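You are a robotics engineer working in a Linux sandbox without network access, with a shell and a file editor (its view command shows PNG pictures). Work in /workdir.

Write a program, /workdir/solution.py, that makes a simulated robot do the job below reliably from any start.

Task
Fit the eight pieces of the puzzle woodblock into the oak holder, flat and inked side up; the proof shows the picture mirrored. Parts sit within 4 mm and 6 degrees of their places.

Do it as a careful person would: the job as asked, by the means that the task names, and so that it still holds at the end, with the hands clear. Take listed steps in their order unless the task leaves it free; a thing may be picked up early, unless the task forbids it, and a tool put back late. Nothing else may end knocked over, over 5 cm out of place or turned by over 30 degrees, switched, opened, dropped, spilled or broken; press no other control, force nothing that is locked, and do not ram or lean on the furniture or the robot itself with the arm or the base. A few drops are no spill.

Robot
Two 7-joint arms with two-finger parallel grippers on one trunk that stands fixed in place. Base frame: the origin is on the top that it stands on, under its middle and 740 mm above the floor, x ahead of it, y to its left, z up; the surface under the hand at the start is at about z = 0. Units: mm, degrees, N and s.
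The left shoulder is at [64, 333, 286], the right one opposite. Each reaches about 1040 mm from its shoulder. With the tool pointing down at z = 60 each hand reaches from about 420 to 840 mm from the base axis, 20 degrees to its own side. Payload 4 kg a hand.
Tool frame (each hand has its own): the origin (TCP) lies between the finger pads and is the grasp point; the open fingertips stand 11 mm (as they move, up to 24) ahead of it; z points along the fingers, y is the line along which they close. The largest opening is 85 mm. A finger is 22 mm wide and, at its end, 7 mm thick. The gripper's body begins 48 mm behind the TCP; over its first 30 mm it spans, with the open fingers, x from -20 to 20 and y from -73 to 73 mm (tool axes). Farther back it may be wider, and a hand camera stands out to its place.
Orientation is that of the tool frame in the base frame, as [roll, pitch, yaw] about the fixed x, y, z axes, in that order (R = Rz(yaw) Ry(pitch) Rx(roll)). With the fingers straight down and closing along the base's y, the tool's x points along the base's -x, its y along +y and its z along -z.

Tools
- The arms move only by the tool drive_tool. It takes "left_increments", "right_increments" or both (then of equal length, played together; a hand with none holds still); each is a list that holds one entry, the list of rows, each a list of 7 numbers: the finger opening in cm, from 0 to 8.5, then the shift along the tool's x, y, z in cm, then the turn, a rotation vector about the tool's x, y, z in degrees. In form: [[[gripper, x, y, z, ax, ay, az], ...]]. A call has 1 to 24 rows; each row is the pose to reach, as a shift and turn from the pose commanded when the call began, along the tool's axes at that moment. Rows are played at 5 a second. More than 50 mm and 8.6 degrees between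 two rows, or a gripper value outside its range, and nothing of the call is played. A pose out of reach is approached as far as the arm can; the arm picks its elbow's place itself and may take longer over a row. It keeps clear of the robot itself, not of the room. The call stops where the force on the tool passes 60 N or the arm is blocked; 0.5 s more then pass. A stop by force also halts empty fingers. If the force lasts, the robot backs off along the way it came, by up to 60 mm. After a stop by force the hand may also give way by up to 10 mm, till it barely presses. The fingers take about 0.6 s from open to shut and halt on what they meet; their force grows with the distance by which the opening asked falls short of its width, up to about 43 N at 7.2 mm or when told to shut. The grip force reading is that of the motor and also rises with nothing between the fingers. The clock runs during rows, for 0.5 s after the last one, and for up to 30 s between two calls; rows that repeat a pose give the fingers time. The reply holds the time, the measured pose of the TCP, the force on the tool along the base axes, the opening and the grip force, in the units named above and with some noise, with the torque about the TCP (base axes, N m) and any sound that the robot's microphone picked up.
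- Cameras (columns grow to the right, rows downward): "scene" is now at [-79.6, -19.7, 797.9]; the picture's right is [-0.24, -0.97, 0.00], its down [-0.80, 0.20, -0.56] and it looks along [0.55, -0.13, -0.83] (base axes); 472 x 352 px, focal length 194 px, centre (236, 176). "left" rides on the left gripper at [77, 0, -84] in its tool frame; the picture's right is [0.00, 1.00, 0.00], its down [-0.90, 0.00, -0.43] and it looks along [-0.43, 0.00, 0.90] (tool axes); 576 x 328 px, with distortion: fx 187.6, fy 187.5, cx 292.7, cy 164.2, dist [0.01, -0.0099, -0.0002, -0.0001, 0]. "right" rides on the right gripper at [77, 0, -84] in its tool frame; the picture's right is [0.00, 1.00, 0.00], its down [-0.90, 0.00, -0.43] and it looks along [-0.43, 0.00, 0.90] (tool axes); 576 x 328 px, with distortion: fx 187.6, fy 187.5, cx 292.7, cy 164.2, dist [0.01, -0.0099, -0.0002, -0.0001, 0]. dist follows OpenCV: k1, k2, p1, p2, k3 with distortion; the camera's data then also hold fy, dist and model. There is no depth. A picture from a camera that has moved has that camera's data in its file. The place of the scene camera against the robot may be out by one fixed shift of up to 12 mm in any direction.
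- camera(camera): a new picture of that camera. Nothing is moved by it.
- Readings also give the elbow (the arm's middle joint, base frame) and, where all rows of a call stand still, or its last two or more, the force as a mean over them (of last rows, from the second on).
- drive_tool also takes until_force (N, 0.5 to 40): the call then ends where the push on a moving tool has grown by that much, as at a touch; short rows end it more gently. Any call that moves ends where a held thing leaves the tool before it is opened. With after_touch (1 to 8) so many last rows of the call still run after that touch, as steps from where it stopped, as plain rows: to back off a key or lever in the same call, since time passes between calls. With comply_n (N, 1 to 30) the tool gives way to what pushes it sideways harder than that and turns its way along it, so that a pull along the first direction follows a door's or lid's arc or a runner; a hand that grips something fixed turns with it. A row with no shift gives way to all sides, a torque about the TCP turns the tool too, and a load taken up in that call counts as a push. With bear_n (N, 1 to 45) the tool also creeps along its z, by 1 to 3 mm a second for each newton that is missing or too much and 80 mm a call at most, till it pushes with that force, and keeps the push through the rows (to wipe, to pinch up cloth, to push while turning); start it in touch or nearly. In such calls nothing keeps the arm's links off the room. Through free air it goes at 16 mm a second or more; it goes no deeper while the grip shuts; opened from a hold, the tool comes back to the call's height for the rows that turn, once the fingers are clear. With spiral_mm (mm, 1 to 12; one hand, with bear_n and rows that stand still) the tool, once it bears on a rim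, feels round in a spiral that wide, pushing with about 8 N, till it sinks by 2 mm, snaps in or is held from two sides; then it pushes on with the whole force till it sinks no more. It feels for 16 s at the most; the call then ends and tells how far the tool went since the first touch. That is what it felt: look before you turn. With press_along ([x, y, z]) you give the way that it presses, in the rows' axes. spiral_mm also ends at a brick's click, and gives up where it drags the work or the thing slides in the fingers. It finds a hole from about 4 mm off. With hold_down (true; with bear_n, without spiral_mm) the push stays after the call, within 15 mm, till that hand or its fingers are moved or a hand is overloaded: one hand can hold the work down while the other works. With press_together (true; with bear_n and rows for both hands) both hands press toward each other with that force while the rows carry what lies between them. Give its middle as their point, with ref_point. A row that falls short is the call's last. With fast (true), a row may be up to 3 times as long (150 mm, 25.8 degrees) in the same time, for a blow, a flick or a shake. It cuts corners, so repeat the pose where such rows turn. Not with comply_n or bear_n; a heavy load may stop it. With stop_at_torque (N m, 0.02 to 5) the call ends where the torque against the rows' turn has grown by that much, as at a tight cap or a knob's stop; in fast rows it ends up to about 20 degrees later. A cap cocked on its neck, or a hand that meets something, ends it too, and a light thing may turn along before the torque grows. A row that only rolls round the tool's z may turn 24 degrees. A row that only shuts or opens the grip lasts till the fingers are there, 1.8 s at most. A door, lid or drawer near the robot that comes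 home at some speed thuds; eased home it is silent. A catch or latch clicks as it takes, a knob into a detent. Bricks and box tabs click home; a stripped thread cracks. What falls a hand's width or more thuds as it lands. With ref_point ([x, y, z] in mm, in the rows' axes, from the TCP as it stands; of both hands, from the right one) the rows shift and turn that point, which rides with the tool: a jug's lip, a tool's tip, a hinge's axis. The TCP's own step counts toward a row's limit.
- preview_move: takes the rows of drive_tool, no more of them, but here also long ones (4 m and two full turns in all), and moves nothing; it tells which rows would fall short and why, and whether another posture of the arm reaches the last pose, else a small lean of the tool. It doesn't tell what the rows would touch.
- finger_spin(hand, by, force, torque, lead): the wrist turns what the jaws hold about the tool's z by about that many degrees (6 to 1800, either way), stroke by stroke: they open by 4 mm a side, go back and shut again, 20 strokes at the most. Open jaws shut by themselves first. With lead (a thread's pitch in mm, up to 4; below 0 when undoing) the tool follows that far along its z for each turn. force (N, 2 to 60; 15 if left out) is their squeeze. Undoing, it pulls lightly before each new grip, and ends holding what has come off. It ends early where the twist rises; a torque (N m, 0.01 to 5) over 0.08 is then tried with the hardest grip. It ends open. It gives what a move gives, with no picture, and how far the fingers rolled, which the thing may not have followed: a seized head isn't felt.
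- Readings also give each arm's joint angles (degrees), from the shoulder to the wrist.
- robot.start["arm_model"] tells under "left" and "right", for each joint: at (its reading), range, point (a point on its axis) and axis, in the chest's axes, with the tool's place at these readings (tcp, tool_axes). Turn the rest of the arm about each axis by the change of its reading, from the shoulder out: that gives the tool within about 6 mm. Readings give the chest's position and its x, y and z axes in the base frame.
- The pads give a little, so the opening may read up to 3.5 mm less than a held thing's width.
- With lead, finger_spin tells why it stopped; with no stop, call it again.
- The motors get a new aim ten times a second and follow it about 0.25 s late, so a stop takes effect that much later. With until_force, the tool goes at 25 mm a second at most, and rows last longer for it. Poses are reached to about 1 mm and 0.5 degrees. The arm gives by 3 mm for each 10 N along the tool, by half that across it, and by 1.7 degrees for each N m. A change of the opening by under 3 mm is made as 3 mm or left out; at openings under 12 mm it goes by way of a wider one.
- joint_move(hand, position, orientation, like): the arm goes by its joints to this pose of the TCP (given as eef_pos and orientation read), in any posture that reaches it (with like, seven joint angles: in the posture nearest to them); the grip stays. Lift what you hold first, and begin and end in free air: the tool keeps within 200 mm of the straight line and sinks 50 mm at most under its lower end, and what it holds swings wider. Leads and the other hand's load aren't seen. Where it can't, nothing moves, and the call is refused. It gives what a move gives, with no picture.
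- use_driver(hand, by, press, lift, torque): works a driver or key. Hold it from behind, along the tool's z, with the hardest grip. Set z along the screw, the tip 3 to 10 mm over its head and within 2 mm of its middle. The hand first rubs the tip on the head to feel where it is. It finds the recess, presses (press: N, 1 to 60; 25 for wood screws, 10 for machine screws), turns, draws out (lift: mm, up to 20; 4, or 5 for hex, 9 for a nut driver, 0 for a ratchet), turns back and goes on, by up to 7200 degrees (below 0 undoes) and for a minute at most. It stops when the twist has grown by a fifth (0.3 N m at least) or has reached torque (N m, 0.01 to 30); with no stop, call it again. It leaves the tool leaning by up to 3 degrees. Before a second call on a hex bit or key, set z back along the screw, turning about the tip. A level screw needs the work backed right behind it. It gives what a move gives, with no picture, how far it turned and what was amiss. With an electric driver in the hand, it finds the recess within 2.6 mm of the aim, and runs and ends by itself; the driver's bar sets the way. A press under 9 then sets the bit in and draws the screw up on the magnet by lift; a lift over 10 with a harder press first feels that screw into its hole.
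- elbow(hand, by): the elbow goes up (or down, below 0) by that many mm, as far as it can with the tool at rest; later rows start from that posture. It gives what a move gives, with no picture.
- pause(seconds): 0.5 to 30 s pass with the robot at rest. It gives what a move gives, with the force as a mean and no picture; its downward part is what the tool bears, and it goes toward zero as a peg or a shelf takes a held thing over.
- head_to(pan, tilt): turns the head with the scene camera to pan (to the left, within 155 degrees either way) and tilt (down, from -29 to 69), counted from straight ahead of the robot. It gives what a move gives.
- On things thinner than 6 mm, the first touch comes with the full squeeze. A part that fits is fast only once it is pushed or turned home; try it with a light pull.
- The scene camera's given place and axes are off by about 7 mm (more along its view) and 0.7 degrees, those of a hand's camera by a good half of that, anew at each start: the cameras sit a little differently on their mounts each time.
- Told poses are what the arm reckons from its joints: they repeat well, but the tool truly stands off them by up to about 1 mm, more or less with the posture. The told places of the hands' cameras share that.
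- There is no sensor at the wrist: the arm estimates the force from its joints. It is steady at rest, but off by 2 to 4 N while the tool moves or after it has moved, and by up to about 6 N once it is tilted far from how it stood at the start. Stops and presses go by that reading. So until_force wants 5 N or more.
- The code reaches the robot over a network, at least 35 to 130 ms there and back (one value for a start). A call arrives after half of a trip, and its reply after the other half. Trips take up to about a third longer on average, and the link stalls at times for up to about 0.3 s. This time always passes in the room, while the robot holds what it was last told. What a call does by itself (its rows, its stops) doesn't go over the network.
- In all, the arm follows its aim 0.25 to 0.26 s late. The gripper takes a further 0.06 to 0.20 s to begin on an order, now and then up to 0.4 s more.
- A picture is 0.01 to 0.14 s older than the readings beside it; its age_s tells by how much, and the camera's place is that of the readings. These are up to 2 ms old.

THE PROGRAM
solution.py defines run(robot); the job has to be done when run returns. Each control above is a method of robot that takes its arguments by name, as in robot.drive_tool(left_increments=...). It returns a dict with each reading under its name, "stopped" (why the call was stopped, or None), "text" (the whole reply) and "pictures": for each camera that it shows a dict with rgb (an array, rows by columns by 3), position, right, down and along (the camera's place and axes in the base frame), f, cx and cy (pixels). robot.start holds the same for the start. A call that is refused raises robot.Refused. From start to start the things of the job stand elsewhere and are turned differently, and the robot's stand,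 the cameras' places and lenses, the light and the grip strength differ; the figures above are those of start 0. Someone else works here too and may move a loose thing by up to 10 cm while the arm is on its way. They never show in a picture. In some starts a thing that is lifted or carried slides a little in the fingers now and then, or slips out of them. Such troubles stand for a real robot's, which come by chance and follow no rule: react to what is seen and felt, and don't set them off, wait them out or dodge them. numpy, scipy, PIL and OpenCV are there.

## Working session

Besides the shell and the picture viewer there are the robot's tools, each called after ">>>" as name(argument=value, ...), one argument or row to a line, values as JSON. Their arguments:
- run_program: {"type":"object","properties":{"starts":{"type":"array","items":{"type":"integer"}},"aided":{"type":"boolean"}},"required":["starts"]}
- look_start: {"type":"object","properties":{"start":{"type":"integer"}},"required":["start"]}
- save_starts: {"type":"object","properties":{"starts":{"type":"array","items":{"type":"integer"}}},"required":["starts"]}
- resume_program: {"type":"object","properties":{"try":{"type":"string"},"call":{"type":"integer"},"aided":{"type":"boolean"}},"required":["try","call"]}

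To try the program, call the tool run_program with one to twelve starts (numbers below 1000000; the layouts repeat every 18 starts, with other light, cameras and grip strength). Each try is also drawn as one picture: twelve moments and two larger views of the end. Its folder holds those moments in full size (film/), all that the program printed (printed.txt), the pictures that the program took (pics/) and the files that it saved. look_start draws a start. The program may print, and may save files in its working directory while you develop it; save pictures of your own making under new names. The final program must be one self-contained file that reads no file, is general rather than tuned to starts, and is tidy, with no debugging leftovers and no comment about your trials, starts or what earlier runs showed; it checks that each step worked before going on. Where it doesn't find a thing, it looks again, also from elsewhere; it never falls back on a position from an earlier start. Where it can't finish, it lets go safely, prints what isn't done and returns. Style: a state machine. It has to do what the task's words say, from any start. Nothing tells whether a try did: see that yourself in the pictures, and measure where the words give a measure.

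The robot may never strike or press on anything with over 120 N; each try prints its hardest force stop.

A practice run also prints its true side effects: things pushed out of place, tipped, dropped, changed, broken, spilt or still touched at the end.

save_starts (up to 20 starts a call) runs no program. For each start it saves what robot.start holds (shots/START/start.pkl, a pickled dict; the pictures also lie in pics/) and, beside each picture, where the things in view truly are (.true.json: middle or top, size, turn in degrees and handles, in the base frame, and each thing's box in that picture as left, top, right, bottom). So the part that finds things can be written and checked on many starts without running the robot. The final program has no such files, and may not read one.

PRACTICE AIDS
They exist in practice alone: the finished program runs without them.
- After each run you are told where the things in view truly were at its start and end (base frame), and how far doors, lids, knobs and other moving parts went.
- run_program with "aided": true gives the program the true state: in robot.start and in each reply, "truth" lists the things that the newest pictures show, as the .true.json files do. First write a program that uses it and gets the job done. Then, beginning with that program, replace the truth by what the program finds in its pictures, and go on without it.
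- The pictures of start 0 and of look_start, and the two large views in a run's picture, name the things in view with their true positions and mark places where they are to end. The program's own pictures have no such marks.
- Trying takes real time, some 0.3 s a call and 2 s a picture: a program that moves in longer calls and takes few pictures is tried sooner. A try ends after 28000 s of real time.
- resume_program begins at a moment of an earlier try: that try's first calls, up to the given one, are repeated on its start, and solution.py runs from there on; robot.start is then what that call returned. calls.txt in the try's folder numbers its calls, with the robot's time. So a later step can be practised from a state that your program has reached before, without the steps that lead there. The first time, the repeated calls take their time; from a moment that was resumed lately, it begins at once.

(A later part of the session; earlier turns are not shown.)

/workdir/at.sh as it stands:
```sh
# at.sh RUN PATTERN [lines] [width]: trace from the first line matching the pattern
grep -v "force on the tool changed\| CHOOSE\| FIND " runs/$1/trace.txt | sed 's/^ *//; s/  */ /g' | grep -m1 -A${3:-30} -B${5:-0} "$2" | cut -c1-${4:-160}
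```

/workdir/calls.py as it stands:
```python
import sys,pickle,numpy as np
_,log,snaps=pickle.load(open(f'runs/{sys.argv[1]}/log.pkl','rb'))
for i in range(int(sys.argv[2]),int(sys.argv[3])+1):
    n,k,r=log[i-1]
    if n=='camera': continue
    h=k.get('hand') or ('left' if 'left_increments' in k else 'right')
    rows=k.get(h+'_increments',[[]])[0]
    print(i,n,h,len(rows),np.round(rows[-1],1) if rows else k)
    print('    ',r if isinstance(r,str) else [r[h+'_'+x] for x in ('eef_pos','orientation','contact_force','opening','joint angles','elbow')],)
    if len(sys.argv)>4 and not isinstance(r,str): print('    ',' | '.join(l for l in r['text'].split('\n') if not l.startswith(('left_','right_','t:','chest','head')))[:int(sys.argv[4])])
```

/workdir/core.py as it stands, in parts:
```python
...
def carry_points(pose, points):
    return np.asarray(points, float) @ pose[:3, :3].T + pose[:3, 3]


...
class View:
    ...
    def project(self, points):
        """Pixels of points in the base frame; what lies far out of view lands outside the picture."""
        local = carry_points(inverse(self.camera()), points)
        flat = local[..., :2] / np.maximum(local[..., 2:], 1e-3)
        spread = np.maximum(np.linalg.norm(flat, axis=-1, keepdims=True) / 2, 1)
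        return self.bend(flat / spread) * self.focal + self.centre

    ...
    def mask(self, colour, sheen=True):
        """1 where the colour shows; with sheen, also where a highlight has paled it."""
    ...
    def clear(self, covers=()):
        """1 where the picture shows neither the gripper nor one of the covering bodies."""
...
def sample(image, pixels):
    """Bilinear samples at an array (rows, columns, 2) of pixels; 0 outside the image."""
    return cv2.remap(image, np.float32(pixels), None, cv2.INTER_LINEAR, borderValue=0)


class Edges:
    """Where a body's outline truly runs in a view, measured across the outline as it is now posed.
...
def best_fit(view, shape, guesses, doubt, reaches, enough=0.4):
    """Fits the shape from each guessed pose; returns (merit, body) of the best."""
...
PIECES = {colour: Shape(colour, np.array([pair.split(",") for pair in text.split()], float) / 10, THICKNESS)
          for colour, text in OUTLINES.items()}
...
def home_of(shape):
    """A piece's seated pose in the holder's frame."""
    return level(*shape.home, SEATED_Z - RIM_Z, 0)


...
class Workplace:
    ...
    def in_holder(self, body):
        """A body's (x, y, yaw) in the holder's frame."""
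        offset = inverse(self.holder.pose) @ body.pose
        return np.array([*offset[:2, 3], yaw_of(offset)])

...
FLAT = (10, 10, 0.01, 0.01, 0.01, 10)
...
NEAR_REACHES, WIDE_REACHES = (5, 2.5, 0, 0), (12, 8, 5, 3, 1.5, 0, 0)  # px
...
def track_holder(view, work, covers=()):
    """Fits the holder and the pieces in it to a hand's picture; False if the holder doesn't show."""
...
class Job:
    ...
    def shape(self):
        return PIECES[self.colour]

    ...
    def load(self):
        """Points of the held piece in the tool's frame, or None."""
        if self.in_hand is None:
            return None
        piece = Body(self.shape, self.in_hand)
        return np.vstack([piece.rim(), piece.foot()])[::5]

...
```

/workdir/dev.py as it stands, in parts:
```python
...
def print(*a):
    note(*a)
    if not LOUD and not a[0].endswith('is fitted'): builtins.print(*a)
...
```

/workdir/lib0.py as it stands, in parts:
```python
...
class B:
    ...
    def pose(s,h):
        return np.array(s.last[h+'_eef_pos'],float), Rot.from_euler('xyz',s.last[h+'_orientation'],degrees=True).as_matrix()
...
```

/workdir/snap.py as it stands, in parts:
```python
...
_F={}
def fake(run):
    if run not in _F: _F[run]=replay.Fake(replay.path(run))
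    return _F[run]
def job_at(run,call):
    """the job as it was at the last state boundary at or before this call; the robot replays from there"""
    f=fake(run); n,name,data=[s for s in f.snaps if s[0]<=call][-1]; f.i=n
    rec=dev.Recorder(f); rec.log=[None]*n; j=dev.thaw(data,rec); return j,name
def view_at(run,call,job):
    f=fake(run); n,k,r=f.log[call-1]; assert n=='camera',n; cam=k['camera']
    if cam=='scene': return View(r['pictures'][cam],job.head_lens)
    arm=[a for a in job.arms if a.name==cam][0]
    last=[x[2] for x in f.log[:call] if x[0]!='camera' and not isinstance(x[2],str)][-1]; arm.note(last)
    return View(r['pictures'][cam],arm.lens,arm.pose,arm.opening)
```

```bash
cd /workdir; cat runs/026_start54/trace.txt; python calls.py 026_start54 0 4 900; python - <<'E'
import pickle,numpy as np
np.set_printoptions(precision=2,suppress=True,linewidth=200)
s,log,snaps=pickle.load(open('runs/026_start54/log.pkl','rb'))
for k in s:
    if k.startswith('left') : print(k,s[k])
for n,kw,r in log:
    print(n); print(np.array(kw['left_increments'][0])); print({k:v for k,v in r.items() if k.startswith('left')})
E
```

```text
#0 t=0 SURVEY None 
SURVEY : the left arm fell short
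#3 t=3 FINISH None 
Not fitted: red, blue, pink, yellow, orange, green, purple, teal
0 drive_tool left 3 [ 8.5  0.   0.   0.   0.   0.  -0. ]
     [[534.8, -96.2, 340.9], [-179.9, 0.0, -179.9], [0.4, 2.8, -0.5], 85.1, [41.7, 58.2, -2.8, 4.8, 2.6, 116.9, 138.0], [331.2, 96.1, 508.0]]
     left joints allow a turn about the tool's z of: [30.0, -310.0]
1 drive_tool left 23 [   8.5   11.1   49.7  -10.3   -0.    -0.2 -147.5]
     [[534.8, -96.4, 341.1], [-179.9, 0.1, -179.9], [0.2, 2.7, -0.4], 85.1, [41.7, 58.2, -2.8, 4.8, 2.6, 116.9, 138.0], [331.2, 96.1, 508.0]]
     left hand out of reach, approached as far as the arm can: row 3 (row 3: joint 4, 6 at its end (1 is at the shoulder); short by 9.0 mm and 0.0 degrees) | left joints allow a turn about the tool's z of: [30.0, -310.0]
2 drive_tool left 10 [  8.5 -11.6 -11.6   0.   -0.   -0.  -67.4]
     [[534.8, -96.2, 340.9], [-179.9, 0.0, -179.9], [0.3, 2.6, -0.4], 85.1, [41.7, 58.2, -2.8, 4.8, 2.6, 116.9, 138.0], [331.2, 96.1, 508.0]]
     left hand out of reach, approached as far as the arm can: row 1 (row 1: joint 4, 6 at its end (1 is at the shoulder); short by 17.0 mm and 7.0 degrees) | left joints allow a turn about the tool's z of: [30.0, -310.0]
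3 drive_tool left 3 [ 8.5  0.   0.   0.   0.   0.  -0. ]
     [[534.8, -96.2, 340.9], [-179.9, 0.0, -179.9], [0.4, 2.8, -0.5], 85.1, [41.7, 58.2, -2.8, 4.8, 2.6, 116.9, 138.0], [331.2, 96.1, 508.0]]
     left joints allow a turn about the tool's z of: [30.0, -310.0]
left_eef_pos [534.9, -96.6, 247.7]
left_orientation [-179.9, 0.0, -179.9]
left_contact_force [0.0, 0.0, 0.0]
left_torque [0.0, 0.0, 0.0]
left_opening 85.1
left_gripper_force 0.1
left_joint angles [40.8, 50.4, -3.1, 39.2, 2.4, 90.4, 137.1]
left_elbow [309.1, 122.0, 553.9]
drive_tool
[[   8.5     0.     -0.01   -3.41   -0.      0.      0.  ]
 [   8.5     0.     -0.01   -6.82   -0.      0.      0.  ]
 [   8.5     0.     -0.02  -10.23   -0.      0.      0.  ]
 [   8.5     0.89    3.96  -10.24   -0.     -0.01   -6.25]
 [   8.5     1.75    7.85  -10.24   -0.01   -0.02  -13.03]
 [   8.5     2.59   11.62  -10.25   -0.01   -0.03  -20.31]
 [   8.5     3.37   15.12  -10.26   -0.01   -0.05  -27.8 ]
 [   8.5     4.08   18.31  -10.26   -0.02   -0.06  -35.28]
 [   8.5     4.73   21.24  -10.27   -0.02   -0.07  -42.77]
 [   8.5     5.34   23.96  -10.27   -0.02   -0.08  -50.25]
 [   8.5     5.9    26.49  -10.28   -0.02   -0.09  -57.73]
 [   8.5     6.43   28.87  -10.28   -0.03   -0.1   -65.22]
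 [   8.5     6.93   31.12  -10.28   -0.03   -0.11  -72.7 ]
 [   8.5     7.41   33.25  -10.29   -0.03   -0.11  -80.19]
 [   8.5     7.86   35.3   -10.29   -0.03   -0.12  -87.67]
 [   8.5     8.3    37.26  -10.3    -0.03   -0.13  -95.15]
 [   8.5     8.72   39.15  -10.3    -0.03   -0.14 -102.64]
 [   8.5     9.13   40.99  -10.3    -0.03   -0.14 -110.12]
 [   8.5     9.53   42.78  -10.3    -0.03   -0.15 -117.61]
 [   8.5     9.92   44.53  -10.31   -0.03   -0.15 -125.09]
 [   8.5    10.3    46.26  -10.31   -0.03   -0.16 -132.58]
 [   8.5    10.68   47.97  -10.31   -0.03   -0.16 -140.06]
 [   8.5    11.06   49.66  -10.32   -0.03   -0.17 -147.54]]
{'left_eef_pos': [534.8, -96.4, 341.1], 'left_orientation': [-179.9, 0.1, -179.9], 'left_contact_force': [0.2, 2.7, -0.4], 'left_torque': [-0.55, 0.05, -0.04], 'left_opening': 85.1, 'left_gripper_force': 0.2, 'left_joint angles': [41.7, 58.2, -2.8, 4.8, 2.6, 116.9, 138.0], 'left_elbow': [331.2, 96.1, 508.0], 'left hand out of reach, approached as far as the arm can': 'row 3 (row 3: joint 4, 6 at its end (1 is at the shoulder); short by 9.0 mm and 0.0 degrees)', "left joints allow a turn about the tool's z of": [30.0, -310.0]}
drive_tool
[[  8.5   -1.22  -1.22   0.    -0.    -0.    -7.48]
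 [  8.5   -2.45  -2.45   0.    -0.01  -0.01 -14.97]
 [  8.5   -3.68  -3.68   0.    -0.01  -0.01 -22.45]
 [  8.5   -4.93  -4.93   0.    -0.01  -0.01 -29.94]
 [  8.5   -6.19  -6.19   0.    -0.02  -0.01 -37.42]
 [  8.5   -7.48  -7.48   0.    -0.02  -0.02 -44.9 ]
 [  8.5   -8.8   -8.8    0.    -0.02  -0.02 -52.39]
 [  8.5  -10.16 -10.16   0.01  -0.03  -0.02 -59.87]
 [  8.5  -11.56 -11.56   0.01  -0.03  -0.02 -67.36]
 [  8.5  -11.56 -11.56   0.01  -0.03  -0.02 -67.36]]
{'left_eef_pos': [534.8, -96.2, 340.9], 'left_orientation': [-179.9, 0.0, -179.9], 'left_contact_force': [0.3, 2.6, -0.4], 'left_torque': [-0.52, 0.07, -0.06], 'left_opening': 85.1, 'left_gripper_force': 0.0, 'left_joint angles': [41.7, 58.2, -2.8, 4.8, 2.6, 116.9, 138.0], 'left_elbow': [331.2, 96.1, 508.0], 'left hand out of reach, approached as far as the arm can': 'row 1 (row 1: joint 4, 6 at its end (1 is at the shoulder); short by 17.0 mm and 7.0 degrees)', "left joints allow a turn about the tool's z of": [30.0, -310.0]}
drive_tool
[[ 8.5  0.   0.   0.   0.   0.  -0. ]
 [ 8.5  0.   0.   0.   0.   0.  -0. ]
 [ 8.5  0.   0.   0.   0.   0.  -0. ]]
{'left_eef_pos': [534.8, -96.2, 340.9], 'left_orientation': [-179.9, 0.0, -179.9], 'left_contact_force': [0.4, 2.8, -0.5], 'left_mean force': [0.31, 2.68, -0.55], 'left_torque': [-0.56, 0.06, -0.03], 'left_opening': 85.1, 'left_gripper_force': 0.1, 'left_joint angles': [41.7, 58.2, -2.8, 4.8, 2.6, 116.9, 138.0], 'left_elbow': [331.2, 96.1, 508.0], "left joints allow a turn about the tool's z of": [30.0, -310.0]}Traceback (most recent call last):
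  File "/workdir/calls.py", line 4, in <module>
    n,k,r=log[i-1]
          ~~~^^^^^
IndexError: list index out of range
```

```bash
cd /workdir && sh at.sh 026_start57 "VERIFY orange: the piece is not seated" 45 210 22
```

```text
#191 t=276 INSERT orange left
#192 see_over_holder at [ 0.61 -0.72 0.72] entry [ -1.36 -11.22 -0.28] clear 0.32 of 2.45 bottom 44.6..44.8 inhand [-0.3 -0.7 -0.3] [ 0.1 0. -0.1]
#194 see_over_holder at [ -1.04 -10.81 0.63] entry [ -1.39 -11.18 -0.29] clear 2.06 of 2.45 bottom 34.2..34.3 inhand [ 0.1 -0.4 -0.2] [ 0. -0.1 0.8]
#195 feel left 8.8 z 53.2
#196 see_over_holder at [ -1.21 -10.79 -0.26] entry [ -1.39 -11.16 -0.15] clear 2.22 of 2.44 bottom 20.1..20.2 inhand [-0.2 -0.4 -0.2] [ 0. 0. -0.1]
#199 t=285 VERIFY orange left
#200 see_in_holder [ -1.64 -11.85 0.93] z 32.0..32.0 felt False holder (340.8 10.2 23.0 yaw -90.4 tilt 0.0)
#200 t=285 PRESS orange left
#203 feel left 4.9 z 55.9
#208 t=296 VERIFY orange left
#209 see_in_holder [-0.23 1.96 1.15] z 34.7..37.6 felt True holder (341.2 10.4 23.0 yaw -90.3 tilt 0.0)
#209 t=296 PRESS orange left
#212 feel left 4.7 z 55.7
#217 t=307 VERIFY orange left
#218 best_fit orange n1 r8 merit 0.52 (363.8 6.6 32.0 yaw -89.2 tilt 0.0)
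#218 best_fit orange n1 r8 merit 0.58 (365.9 5.9 36.8 yaw -88.2 tilt 3.3)
#218 best_fit orange n2 r12 merit 0.59 (367.2 5.7 39.9 yaw -87.1 tilt 3.3)
#218 best_fit orange n12 r12 merit 0.64 (368.2 7.8 30.4 yaw -173.7 tilt 30.7)
#218 best_fit orange n4 r12 merit 0.67 (368.5 7.7 30.6 yaw -172.8 tilt 31.2)
#218 best_fit orange n12 r12 merit 0.58 (368.2 5.5 40.5 yaw -87.4 tilt 6.8)
#218 best_fit orange n4 r12 merit 0.59 (367.2 5.6 40.4 yaw -88.8 tilt 1.8)
#218 see_in_holder [ -1.72 4.57 -82.47] z 18.2..43.5 felt True holder (341.5 10.4 23.0 yaw -90.3 tilt 0.0)
VERIFY orange: the piece is not seated
#218 t=307 RECOVER orange left
#218 t=307 PICK orange left
#218 best_grasp cost 0.0 left lean 0 roll 0 w 48.8 at [-0.16 0. ] fits True twist 43
#220 best_fit orange n1 r5 merit 0.45 (368.5 9.4 25.0 yaw -165.9 tilt 19.5)
#220 observe orange(363.1 6.1 32.0 yaw -89.7 tilt 0.0)
#220 t=311 PICK orange left
#220 best_grasp none
#223 feel left 0.0 z 48.1
PICK orange: the grip is not as wide as the piece
#224 t=320 RECOVER orange left
#226 stop: stopped in row 3 (left hand): the held thing left the tool; the commanded pose is now the 
RECOVER orange: stopped in row 3 (left hand): the held thing left the tool; the commanded pose is now the measured one
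#226 t=321 RECOVER orange left
#229 observe orange(356.6 6.5 32.0 yaw -90.5 tilt 0.0) teal(464.1 250.0 27.0 yaw -90.0 tilt 0.0)
#229 t=324 PRESS orange left
#232 feel left 4.9 z 55.9
#237 t=335 VERIFY orange left
#238 see_in_holder [-1.1 0.23 -0.18] z 32.0..32.0 felt True holder (341.5 10.5 23.0 yaw -90.4 tilt 0.0)
orange is fitted
#238 t=335 PICK green left
#238 best_grasp cost 12.3 left lean -10 roll 0 w 45.2 at [-7.78 4.55] fits False twist 15
#240 observe green(282.2 359.5 27.0 yaw -140.7 tilt 0.0) teal(458.7 258.2 33.0 yaw -88.7 tilt 4.7)
#242 feel left 0.0 z 41.2
#246 t=344 SET_ASIDE green left
#248 feel left 9.4 z 40.1
#251 t=352 PICK green left
#251 best_grasp cost 2.9 left lean 0 roll 0 w 45.2 at [-4. 4.55] fits True twist 36
#253 observe green(316.7 351.4 27.0 yaw -140.7 tilt 0.0) teal(463.0 248.6 27.0 yaw -90.0 tilt 0.0)
#255 feel left 0.0 z 42.4
#258 stop: stopped in row 6 (left hand): the held thing left the tool; the commanded pose is now the 
PICK green: stopped in row 6 (left hand): the held thing left the tool; the commanded pose is now the measured one
#258 t=360 RECOVER green left
#262 observe green(315.0 356.9 27.0 yaw -135.8 tilt 0.0) teal(462.8 248.9 27.0 yaw -90.0 tilt 0.0)
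#262 t=363 PICK green left
#262 best_grasp cost 6.8 left lean 0 roll 0 w 45.2 at [-4. 4.55] fits True twist -142
#265 observe green(315.9 357.5 27.0 yaw -135.6 tilt 0.0) teal(463.5 248.9 27.0 yaw -90.1 tilt 0.0)
#267 feel left 0.0 z 42.0
#271 t=375 CARRY green left
#272 stop: stopped in row 8 (left hand): the held thing left the tool; the commanded pose is now the 
CARRY green: stopped in row 8 (left hand): the held thing left the tool; the commanded pose is now the measured one
#272 t=377 RECOVER green left
#276 observe green(328.1 225.2 27.0 yaw -104.8 tilt 0.0) teal(463.5 249.4 27.0 yaw -89.9 tilt 0.0)
#276 t=380 PICK green left
#276 best_grasp cost 2.1 right lean 0 roll 0 w 45.2 at [-4. 4.55] fits True twist 11
#282 observe green(327.4 224.2 27.0 yaw -104.5 tilt 0.0) teal(463.3 249.9 27.0 yaw -89.7 tilt 0.0)
```

```bash
cd /workdir && cat pics.py | head -20; python pics.py 026_start57 180,30,420,230 3 2 200 209 218 220; ls shots | tr '\n' ' '; python - <<'E'
import pickle,glob,numpy as np,re
for f in sorted(glob.glob('runs/0*_start*/log.pkl'),key=lambda f:(int(re.search(r'start(\d+)',f)[1])%18,f)):
    n=int(re.search(r'start(\d+)',f)[1]); r=int(f[5:8])
    if r not in (14,18,19,26): continue
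    s=pickle.load(open(f,'rb'))[0]
    print(n%18,n,s['left_eef_pos'],np.round(s['left_joint angles']).astype(int).tolist(),s['right_eef_pos'],np.round(s['right_joint angles']).astype(int).tolist())
E
```

```text
# pics.py RUN x0,y0,x1,y1 scale cols call... : camera calls of a (possibly resumed) run
import sys,glob,pickle,cv2,numpy as np
run=sys.argv[1]; x0,y0,x1,y1=map(int,sys.argv[2].split(',')); k=float(sys.argv[3]); cols=int(sys.argv[4])
_,log,_=pickle.load(open(f'runs/{run}/log.pkl','rb'))
cams=[i+1 for i,(n,_,r) in enumerate(log) if not isinstance(r,str) for _ in r['pictures']]
fs=sorted(glob.glob(f'runs/{run}/pics/*.png'),key=lambda f:int(f.rsplit('/',1)[1].split('_')[0]))[-len(cams):]
ims=[]
for c in map(int,sys.argv[5:]):
    c=min(cams,key=lambda x:abs(x-c)); im=cv2.resize(cv2.resize(cv2.imread(fs[cams.index(c)]),(576,328))[y0:y1,x0:x1],None,fx=k,fy=k,interpolation=cv2.INTER_CUBIC)
    cv2.putText(im,str(c),(4,18),0,.6,(0,255,255),2); ims.append(im)
while len(ims)%cols: ims.append(ims[0]*0)
cv2.imwrite('v/a.png',np.vstack([np.hstack(ims[i:i+cols]) for i in range(0,len(ims),cols)]))
0 1 10 11 12 13 14 15 16 17 2 3 4 5 6 7 8 9 0 36 [376.3, -8.2, 266.8] [49, 23, 3, 85, -1, 72, 134] [343.7, -520.0, 328.7] [-14, 4, 22, 98, -2, 78, -144]
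0 54 [534.9, -96.6, 247.7] [41, 50, -3, 39, 2, 90, 137] [407.6, -476.6, 291.5] [13, 12, 44, 99, -9, 72, -146]
1 37 [445.1, 114.9, 325.8] [8, 21, -31, 80, 11, 82, 141] [474.2, -267.0, 320.3] [-37, 34, -78, 85, 33, 88, 140]
1 55 [540.1, 59.6, 327.2] [19, 36, -23, 54, 13, 92, 142] [534.5, -424.7, 280.5] [22, 32, 56, 80, -26, 81, -146]
2 38 [493.3, 228.2, 259.2] [-16, 27, -44, 88, 20, 72, 149] [437.0, -143.4, 308.9] [0, 20, -36, 87, 12, 78, 143]
2 56 [406.5, 213.9, 272.6] [-36, 31, -82, 100, 32, 77, 127] [431.0, -160.7, 305.5] [-8, 19, -44, 89, 14, 77, 142]
3 39 [451.2, 90.0, 280.8] [13, 24, -28, 83, 12, 75, 138] [461.6, -287.2, 304.8] [-42, 37, -84, 89, 36, 87, 137]
3 57 [453.5, 77.9, 314.7] [19, 23, -20, 77, 8, 81, 140] [412.1, -354.7, 303.5] [115, -41, 77, 101, 39, 90, 138]
4 40 [423.9, 177.0, 307.5] [-3, 15, -33, 91, 8, 76, 149] [505.1, -200.6, 288.7] [-16, 32, -54, 81, 25, 80, 142]
4 58 [432.6, 155.8, 309.5] [-2, 18, -37, 88, 11, 77, 144] [461.5, -287.6, 347.7] [-42, 30, -79, 83, 30, 90, 144]
5 41 [436.5, 144.2, 251.2] [-1, 23, -39, 94, 15, 68, 139] [432.8, -155.3, 307.8] [-6, 20, -44, 88, 14, 78, 141]
5 59 [426.4, 171.2, 326.7] [3, 14, -27, 88, 6, 79, 150] [430.7, -159.9, 287.9] [-7, 20, -44, 92, 14, 74, 141]
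6 42 [452.1, 88.2, 320.2] [18, 23, -22, 77, 8, 82, 141] [413.6, -200.9, 331.3] [-30, 22, -72, 90, 21, 83, 138]
6 60 [438.7, 137.0, 283.7] [-4, 23, -44, 89, 16, 75, 137] [469.8, -273.9, 270.7] [-39, 40, -83, 92, 40, 83, 133]
7 43 [553.5, 408.4, 250.6] [16, 32, 43, 80, -22, 76, -152] [376.1, -13.6, 306.5] [43, 20, -2, 83, 1, 78, 134]
7 61 [502.1, 375.4, 289.0] [33, 27, 61, 87, -24, 80, -151] [534.4, -94.7, 251.7] [9, 36, -33, 71, 19, 78, 140]
8 26 [542.6, -23.2, 306.1] [30, 44, -17, 43, 12, 94, 138] [416.0, -626.4, 312.4] [-24, 22, 24, 80, -9, 80, -132]
8 44 [536.7, -82.6, 316.3] [41, 50, 3, 26, -2, 103, 140] [432.0, -454.3, 350.1] [31, 17, 67, 88, -16, 86, -143]
8 62 [541.9, -36.6, 318.6] [35, 44, -6, 38, 4, 98, 141] [479.9, -520.8, 281.0] [2, 25, 41, 85, -16, 76, -140]
9 27 [497.5, 380.6, 325.1] [28, 22, 52, 83, -18, 83, -156] [458.3, -36.3, 255.7] [28, 28, -13, 79, 6, 73, 138]
9 45 [430.3, 456.5, 297.4] [7, 13, 32, 95, -7, 74, -153] [375.9, 12.5, 271.9] [47, 23, 0, 84, 0, 73, 133]
10 28 [452.4, 86.5, 264.3] [14, 26, -27, 85, 12, 72, 138] [518.9, -378.4, 275.5] [32, 31, 62, 86, -28, 80, -148]
10 46 [538.9, 67.4, 355.2] [19, 35, -21, 50, 12, 96, 144] [457.8, -441.1, 318.0] [28, 21, 63, 89, -19, 81, -144]
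11 29 [453.1, -78.0, 348.4] [46, 37, -1, 46, 0, 97, 134] [414.2, -627.8, 262.5] [-32, 23, 12, 86, -5, 72, -135]
11 47 [452.5, -80.3, 298.8] [47, 37, 2, 55, -1, 88, 135] [452.6, -601.2, 263.6] [-21, 25, 22, 83, -10, 73, -137]
12 30 [431.5, 536.6, 353.1] [-2, 17, 38, 81, -10, 86, -140] [374.7, 26.3, 290.5] [48, 24, 0, 79, 0, 77, 132]
12 48 [432.4, 561.7, 271.6] [-10, 21, 30, 90, -11, 72, -137] [375.8, 0.6, 320.1] [47, 20, 1, 79, 0, 81, 134]
13 31 [460.0, 289.2, 353.2] [-39, 25, -69, 82, 24, 88, 151] [374.0, -36.6, 331.1] [41, 17, -3, 82, 1, 81, 136]
13 49 [419.2, 347.4, 335.2] [117, -40, 75, 96, 38, 95, 138] [450.7, -87.0, 283.8] [14, 25, -28, 82, 12, 76, 138]
14 32 [430.8, 161.2, 250.3] [-7, 22, -44, 96, 16, 68, 139] [365.1, -94.0, 348.7] [22, 11, -19, 87, 4, 82, 138]
14 50 [469.6, 274.0, 351.1] [-34, 25, -65, 81, 23, 88, 150] [439.5, -133.8, 259.0] [1, 23, -38, 92, 15, 70, 138]
15 33 [515.7, 426.9, 300.2] [24, 29, 59, 82, -25, 83, -145] [375.2, 15.5, 312.6] [48, 22, 1, 78, 0, 80, 133]
15 51 [355.5, 291.8, 350.0] [108, -28, 68, 102, 26, 89, 138] [376.0, -15.0, 295.5] [42, 20, -3, 84, 1, 76, 134]
16 34 [439.1, 136.0, 318.2] [6, 19, -30, 84, 9, 79, 144] [519.5, -426.8, 291.2] [24, 31, 60, 82, -26, 82, -144]
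16 52 [446.6, 109.4, 250.4] [8, 25, -32, 90, 14, 69, 138] [450.1, -305.0, 326.5] [-47, 35, -87, 88, 34, 89, 141]
17 35 [375.1, -32.1, 281.0] [53, 24, 7, 80, -3, 76, 134] [397.7, -605.9, 356.3] [-21, 18, 26, 78, -8, 86, -133]
17 53 [451.4, -84.2, 323.9] [48, 38, 3, 50, -2, 93, 134] [429.5, -611.1, 264.6] [-26, 23, 17, 86, -7, 72, -136]
```

View /workdir/v/a.png

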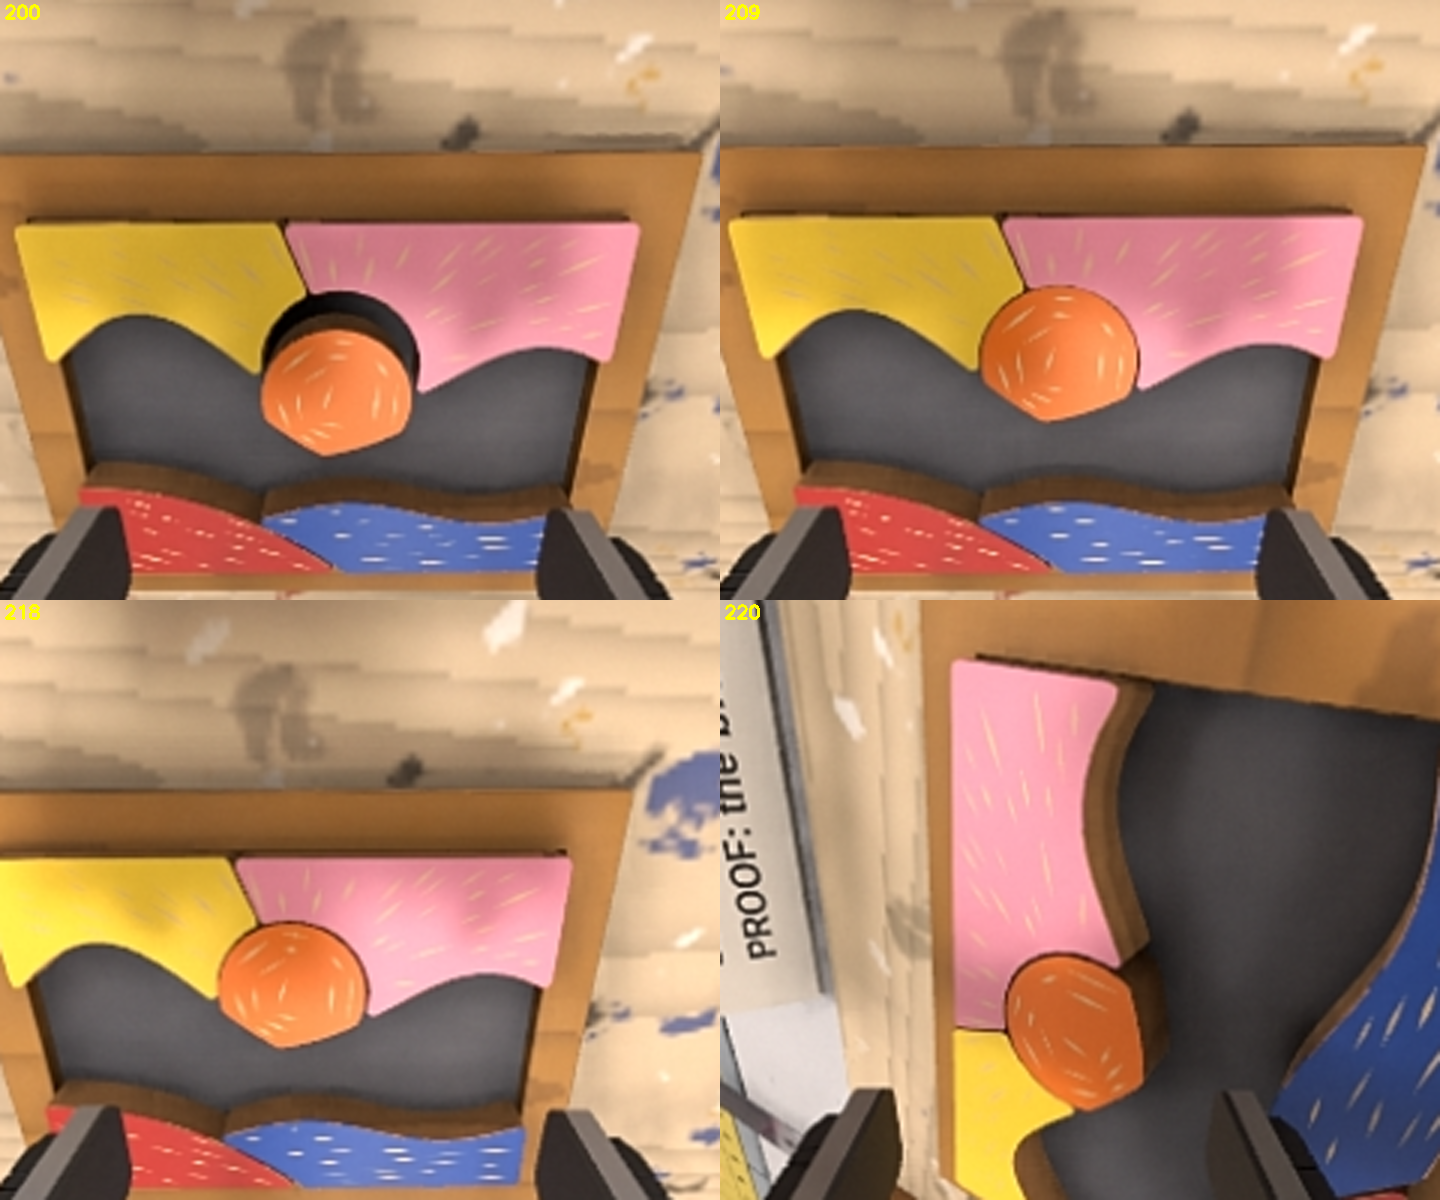

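```bash
cd /workdir && cat snap.py; cat > t13.py <<'E'
from snap import *
run='026_start57'
job=job_at(run,217); v=view_at(run,218,job) if view_at.__code__.co_argcount>2 else view_at(run,218)
w=job.work; print(track_holder(v,w,[w.loose['orange']]))
sh=PIECES['orange']; seated=w.holder.pose@home_of(sh)
m,b=best_fit(v,sh,[seated],FLAT,(8,*NEAR_REACHES)); print(m,w.in_holder(b))
e=Edges(v,b,v.clear())
np.set_printoptions(precision=1,suppress=True,linewidth=220)
ang=np.degrees(np.arctan2(sh.points[:,1],sh.points[:,0]))
for i in range(0,len(ang),3): print(int(ang[i]),e.usable[i],round(float(e.weight[i]),2),round(float(e.shift[i]),2),end=' | ')
px=v.project(carry_points(b.pose,sh.interior)); print(); print(np.percentile(sample(v.hsv,px[None])[0],(5,50,95),axis=0).round(2).tolist(), sample(v.mask('orange'),px[None]).mean())
im=np.uint8(np.clip(v.rgb,0,255))[110-10:190+10,240:330][...,::-1]; mk=np.uint8(v.mask('orange')*255)[100:200,240:330]
cv2.imwrite('v/a.png',cv2.resize(np.hstack([im,np.dstack([mk]*3)]),None,fx=7,fy=7,interpolation=cv2.INTER_NEAREST))
E
export OMP_NUM_THREADS=1; python t13.py
```

```text
import dev,replay,pickle,numpy as np,cv2
from dev import *
def draw(v,edges,box=None,k=4):
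    im=cv2.resize(np.uint8(np.clip(v.rgb*1.2,0,255)),None,fx=k,fy=k,interpolation=cv2.INTER_CUBIC)
    for e in edges:
        for q,f,w,u in zip(v.project(e.body.rim()),e.found,e.weight,e.usable):
            if u: cv2.circle(im,tuple(np.int32((q+.5)*k*16-8)),16,(0,255,0),-1,cv2.LINE_AA,4)
            if w>.02: cv2.circle(im,tuple(np.int32((f+.5)*k*16-8)),int(12+w*16),(0,0,255) if w>.35 else (255,255,255),-1,cv2.LINE_AA,4)
    if box: im=im[box[1]*k:box[3]*k,box[0]*k:box[2]*k]
    return np.ascontiguousarray(im[...,::-1])
_F={}
def fake(run):
    if run not in _F: _F[run]=replay.Fake(replay.path(run))
    return _F[run]
def job_at(run,call):
    """the job as it was at the last state boundary at or before this call; the robot replays from there"""
    f=fake(run); n,name,data=[s for s in f.snaps if s[0]<=call][-1]; f.i=n
    rec=dev.Recorder(f); rec.log=[None]*n; j=dev.thaw(data,rec); return j,name
def view_at(run,call,job):
    f=fake(run); n,k,r=f.log[call-1]; assert n=='camera',n; cam=k['camera']
    if cam=='scene': return View(r['pictures'][cam],job.head_lens)
    arm=[a for a in job.arms if a.name==cam][0]
    last=[x[2] for x in f.log[:call] if x[0]!='camera' and not isinstance(x[2],str)][-1]; arm.note(last)
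    return View(r['pictures'][cam],arm.lens,arm.pose,arm.opening)Traceback (most recent call last):
  File "/workdir/t13.py", line 3, in <module>
    job=job_at(run,217); v=view_at(run,218,job) if view_at.__code__.co_argcount>2 else view_at(run,218)
                           ~~~~~~~^^^^^^^^^^^^^
  File "/workdir/snap.py", line 22, in view_at
    arm=[a for a in job.arms if a.name==cam][0]
                    ^^^^^^^^
AttributeError: 'tuple' object has no attribute 'arms'
```

View /workdir/v/a.png

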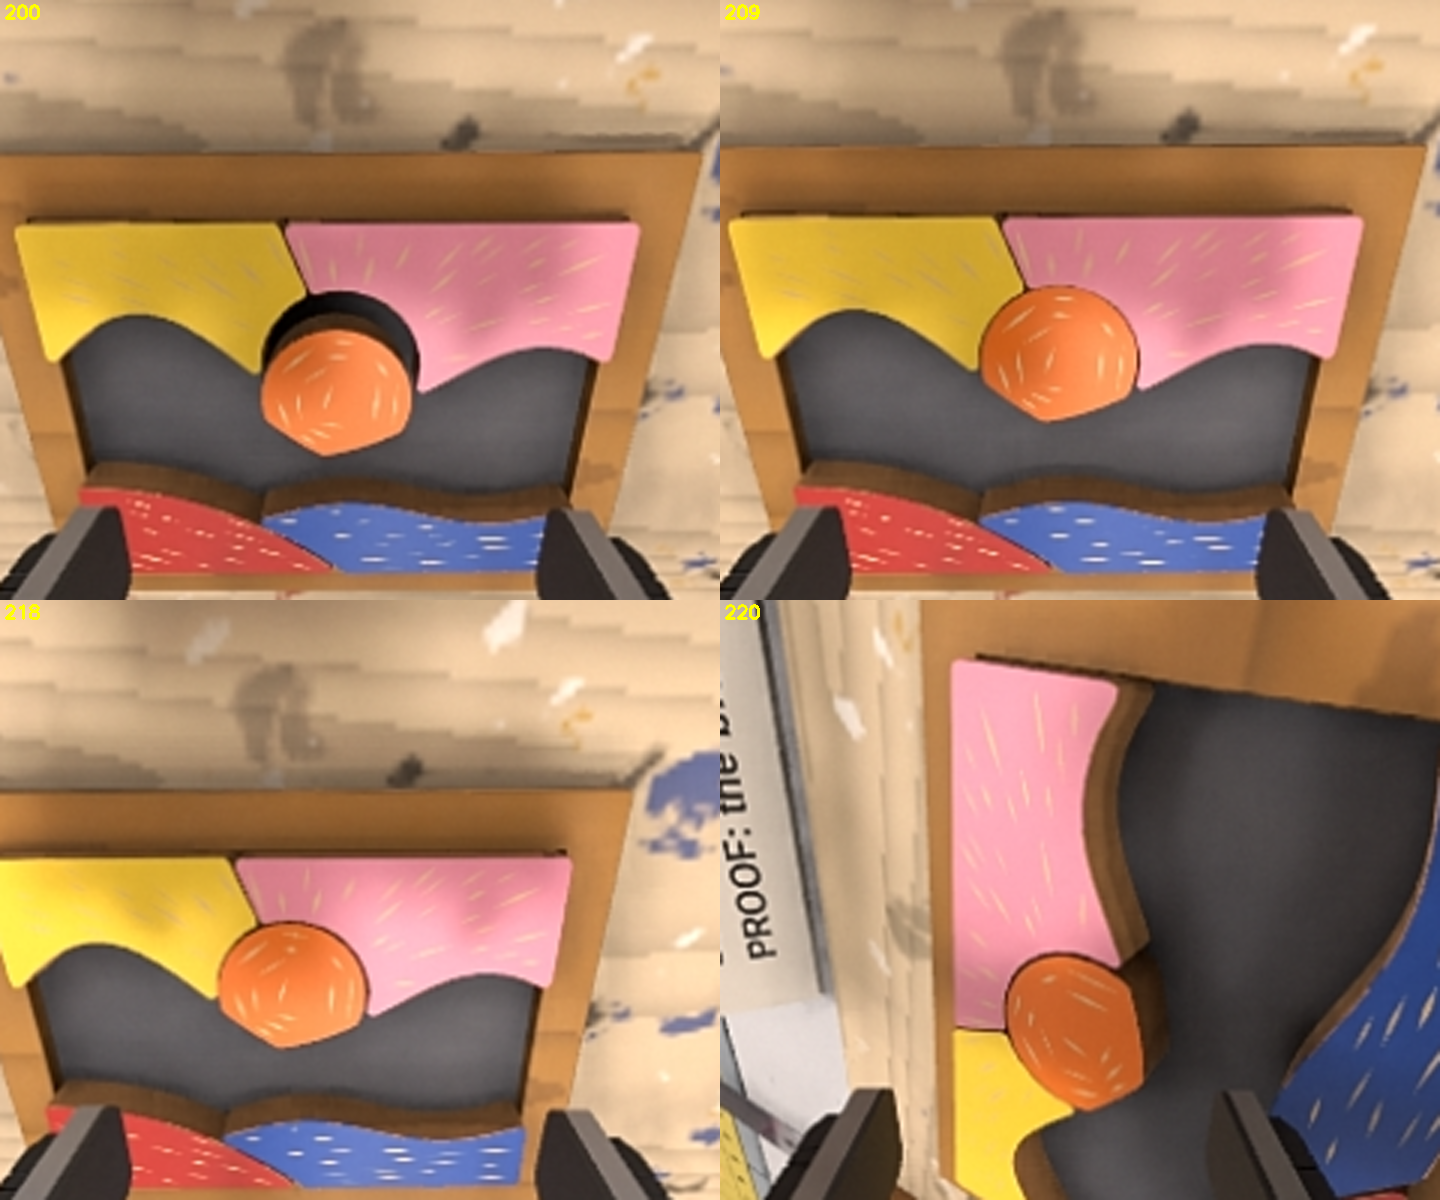

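```bash
cd /workdir && sed -i 's/^job=job_at.*/job,_=job_at(run,217); v=view_at(run,218,job)/' t13.py && export OMP_NUM_THREADS=1; python t13.py
```

```text
True
0.5195244622608972 [ 3.72 22.35  1.12]Traceback (most recent call last):
  File "/workdir/t13.py", line 10, in <module>
    for i in range(0,len(ang),3): print(int(ang[i]),e.usable[i],round(float(e.weight[i]),2),round(float(e.shift[i]),2),end=' | ')
                                  ~~~~~^^^^^^^^^^^^^^^^^^^^^^^^^^^^^^^^^^^^^^^^^^^^^^^^^^^^^^^^^^^^^^^^^^^^^^^^^^^^^^^^^^^^^^^^^^
TypeError: print() got an unexpected keyword argument 'end'
```

View /workdir/v/a.png

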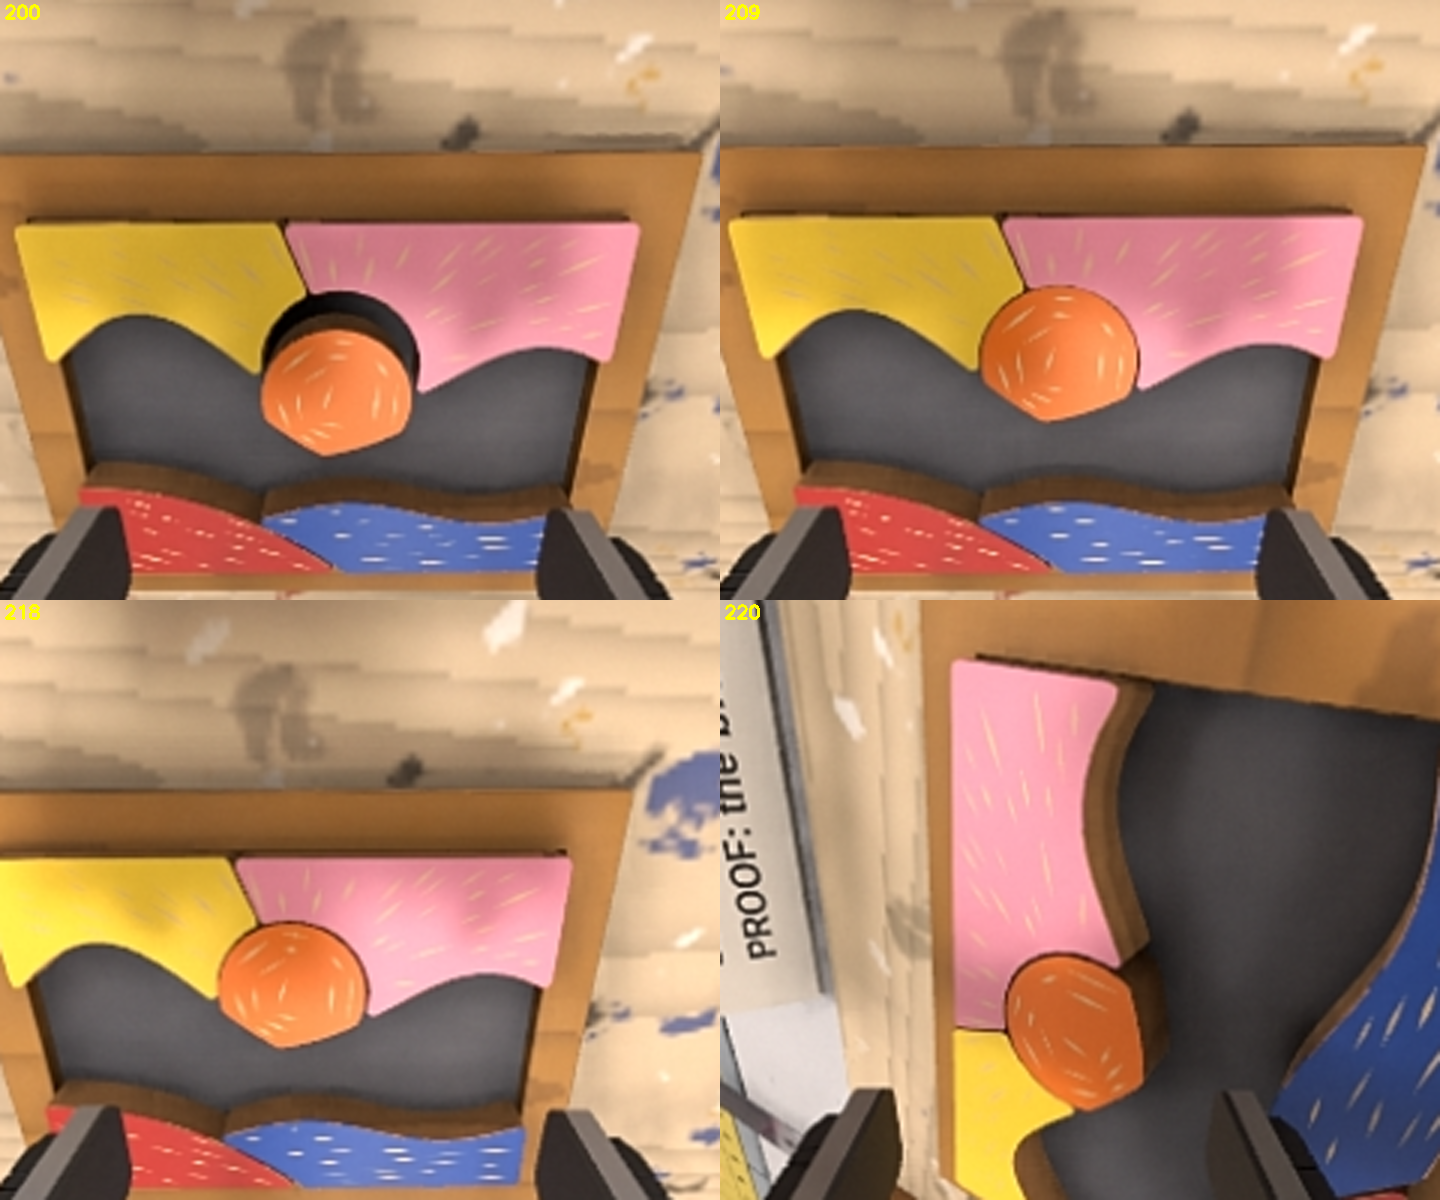

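```bash
cd /workdir && sed -i '1a from builtins import print' t13.py && export OMP_NUM_THREADS=1; python t13.py
```

```text
True
0.5195244622608972 [ 3.72 22.35  1.12]
80 True 0.92 0.44 | 91 True 0.92 0.42 | 103 True 0.91 0.28 | 114 True 0.9 -0.12 | 126 True 0.27 0.9 | 137 True 0.26 1.01 | 148 True 0.26 0.75 | 159 True 0.86 0.82 | 170 True 0.86 0.78 | -178 True 0.85 0.69 | -168 True 0.85 0.38 | -157 True 0.88 0.53 | -147 True 0.0 0.6 | -136 True 0.88 0.42 | -124 True 0.0 0.63 | -113 True 0.0 0.62 | -101 True 0.0 0.42 | -90 True 0.0 0.38 | -78 True 0.0 0.46 | -66 True 0.0 0.6 | -54 True 0.0 0.64 | -43 True 0.0 0.64 | -33 False 0.0 0.49 | -23 True 0.0 0.2 | -13 True 0.0 0.77 | -2 True 0.0 0.87 | 7 True 0.26 0.8 | 18 True 0.26 0.73 | 30 True 0.27 0.65 | 41 True 0.9 0.59 | 52 True 0.91 0.49 | 64 True 0.92 0.42 | 76 True 0.92 0.37 | 
[[21.87, 0.56, 0.84], [23.89, 0.67, 0.94], [27.93, 0.77, 0.94]] 0.7040179
```

View /workdir/v/a.png

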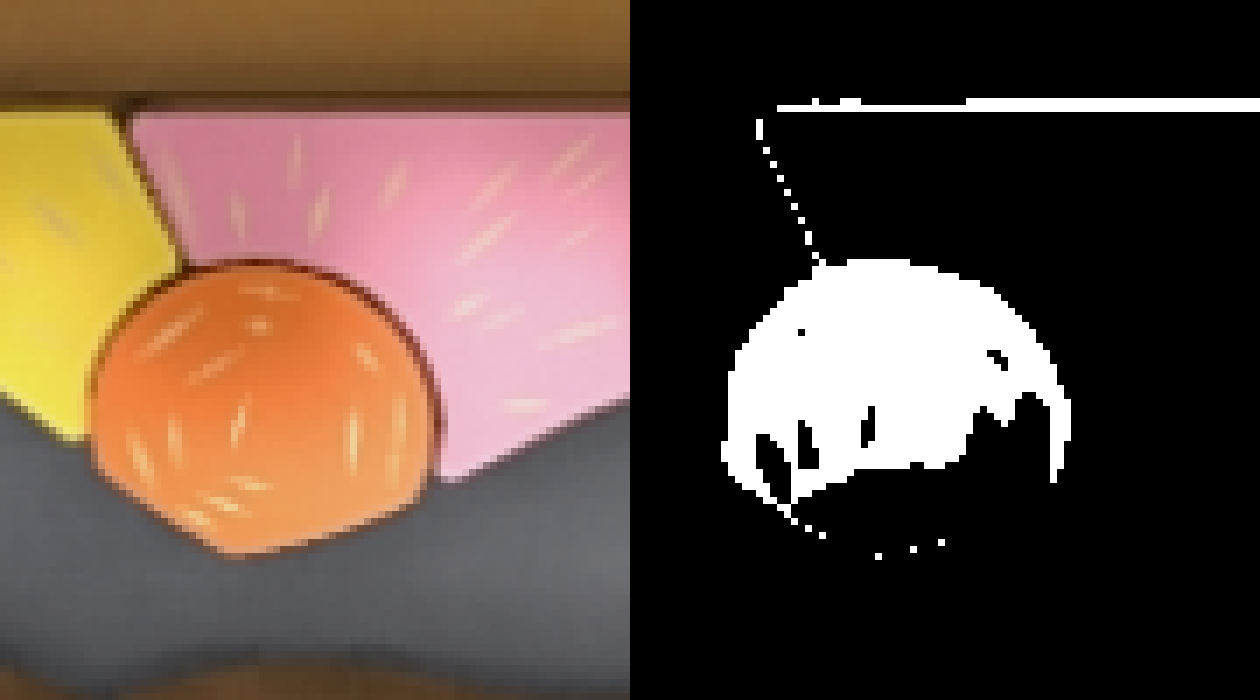

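```bash
cd /workdir && cat replay.py | head -40; cat > t14.py <<'E'
from snap import *
import snap
from builtins import print
import glob,pickle
out=[]
for d in sorted(glob.glob('runs/01[489]_*')+glob.glob('runs/026_*')):
    run=d[5:]
    try: f=fake(run)
    except Exception as e: print(run,'skip',e); continue
    for n,name,data in f.snaps:
        if name not in('verify','insert'): continue
        try:
            job,_=job_at(run,n)
            if f.log[n][0]!='camera': continue
            v=view_at(run,n+1,job)
        except Exception as e: print(run,n,'err',repr(e)[:80]); break
        if name!='verify': continue
        raw=np.float32(f.log[n][2]['pictures'][f.log[n][1]['camera']]['rgb']); clear=v.clear()
        for c,b in job.work.fitted.items():
            px=v.project(carry_points(b.pose,b.shape.interior))[None]; ok=sample(clear,px)[0]>.99
            if ok.sum()>20: out.append((run,n+1,c,sample(v.hsv,np.round(px))[0][ok],sample(raw,np.round(px))[0][ok]))
    snap._F.clear()
pickle.dump(out,open('ink.pkl','wb')); print(len(out))
E
export OMP_NUM_THREADS=1; time python t14.py
```

```text
import cv2,pickle,sys,glob,numpy as np
class End(BaseException): pass
class Fake:
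    replay=True
    class Refused(Exception): pass
    def __init__(s,path,stop=None):
        s.start,s.log,s.snaps=pickle.load(open(path,'rb')); s.i=0; s.stop=stop or len(s.log)
        d=path.rsplit('/',1)[0]+'/pics/'; files=sorted((f for f in glob.glob(d+'*.png') if '/000_' not in f),key=lambda f:int(f.rsplit('/',1)[1].split('_')[0]))
        for c,p in s.start['pictures'].items():
            im=cv2.imread(d+f'000_{c}.png')
            if im is not None: p['rgb']=im[...,::-1].copy()
        files=files[len(files)-sum(len(r['pictures']) for _,_,r in s.log if not isinstance(r,str)):]
        for n,k,r in s.log:
            if not isinstance(r,str):
                for c,p in r['pictures'].items():
                    f=files.pop(0); assert c in f,(c,f); p['rgb']=cv2.imread(f)[...,::-1].copy()
    def __getattr__(s,name):
        def call(**kw):
            if s.i>=s.stop: raise End
            n,k,r=s.log[s.i]; s.i+=1
            if n!=name: print('DIVERGED',s.i,n,name); raise End
            if isinstance(r,str): raise s.Refused(r)
            return r
        return call
def path(run): return f'runs/{run}/log.pkl'
if __name__=='__main__':
    import dev
    try: dev.run(Fake(path(sys.argv[1])))
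    except End: pass
014_start26 23 err AttributeError("'Arm' object has no attribute 'crooked'")
014_start27 33 err AttributeError("'Arm' object has no attribute 'crooked'")
014_start28 25 err AttributeError("'Arm' object has no attribute 'crooked'")
014_start29 25 err AttributeError("'Arm' object has no attribute 'crooked'")
014_start30 52 err AttributeError("'Arm' object has no attribute 'crooked'")
014_start31 35 err AttributeError("'Arm' object has no attribute 'crooked'")
014_start32 28 err AttributeError("'Arm' object has no attribute 'crooked'")
014_start33 24 err AttributeError("'Arm' object has no attribute 'crooked'")
014_start34 37 err AttributeError("'Arm' object has no attribute 'crooked'")
014_start35 38 err AttributeError("'Arm' object has no attribute 'crooked'")
1650
real	0m29.748s
user	0m24.980s
sys	0m1.325s
```

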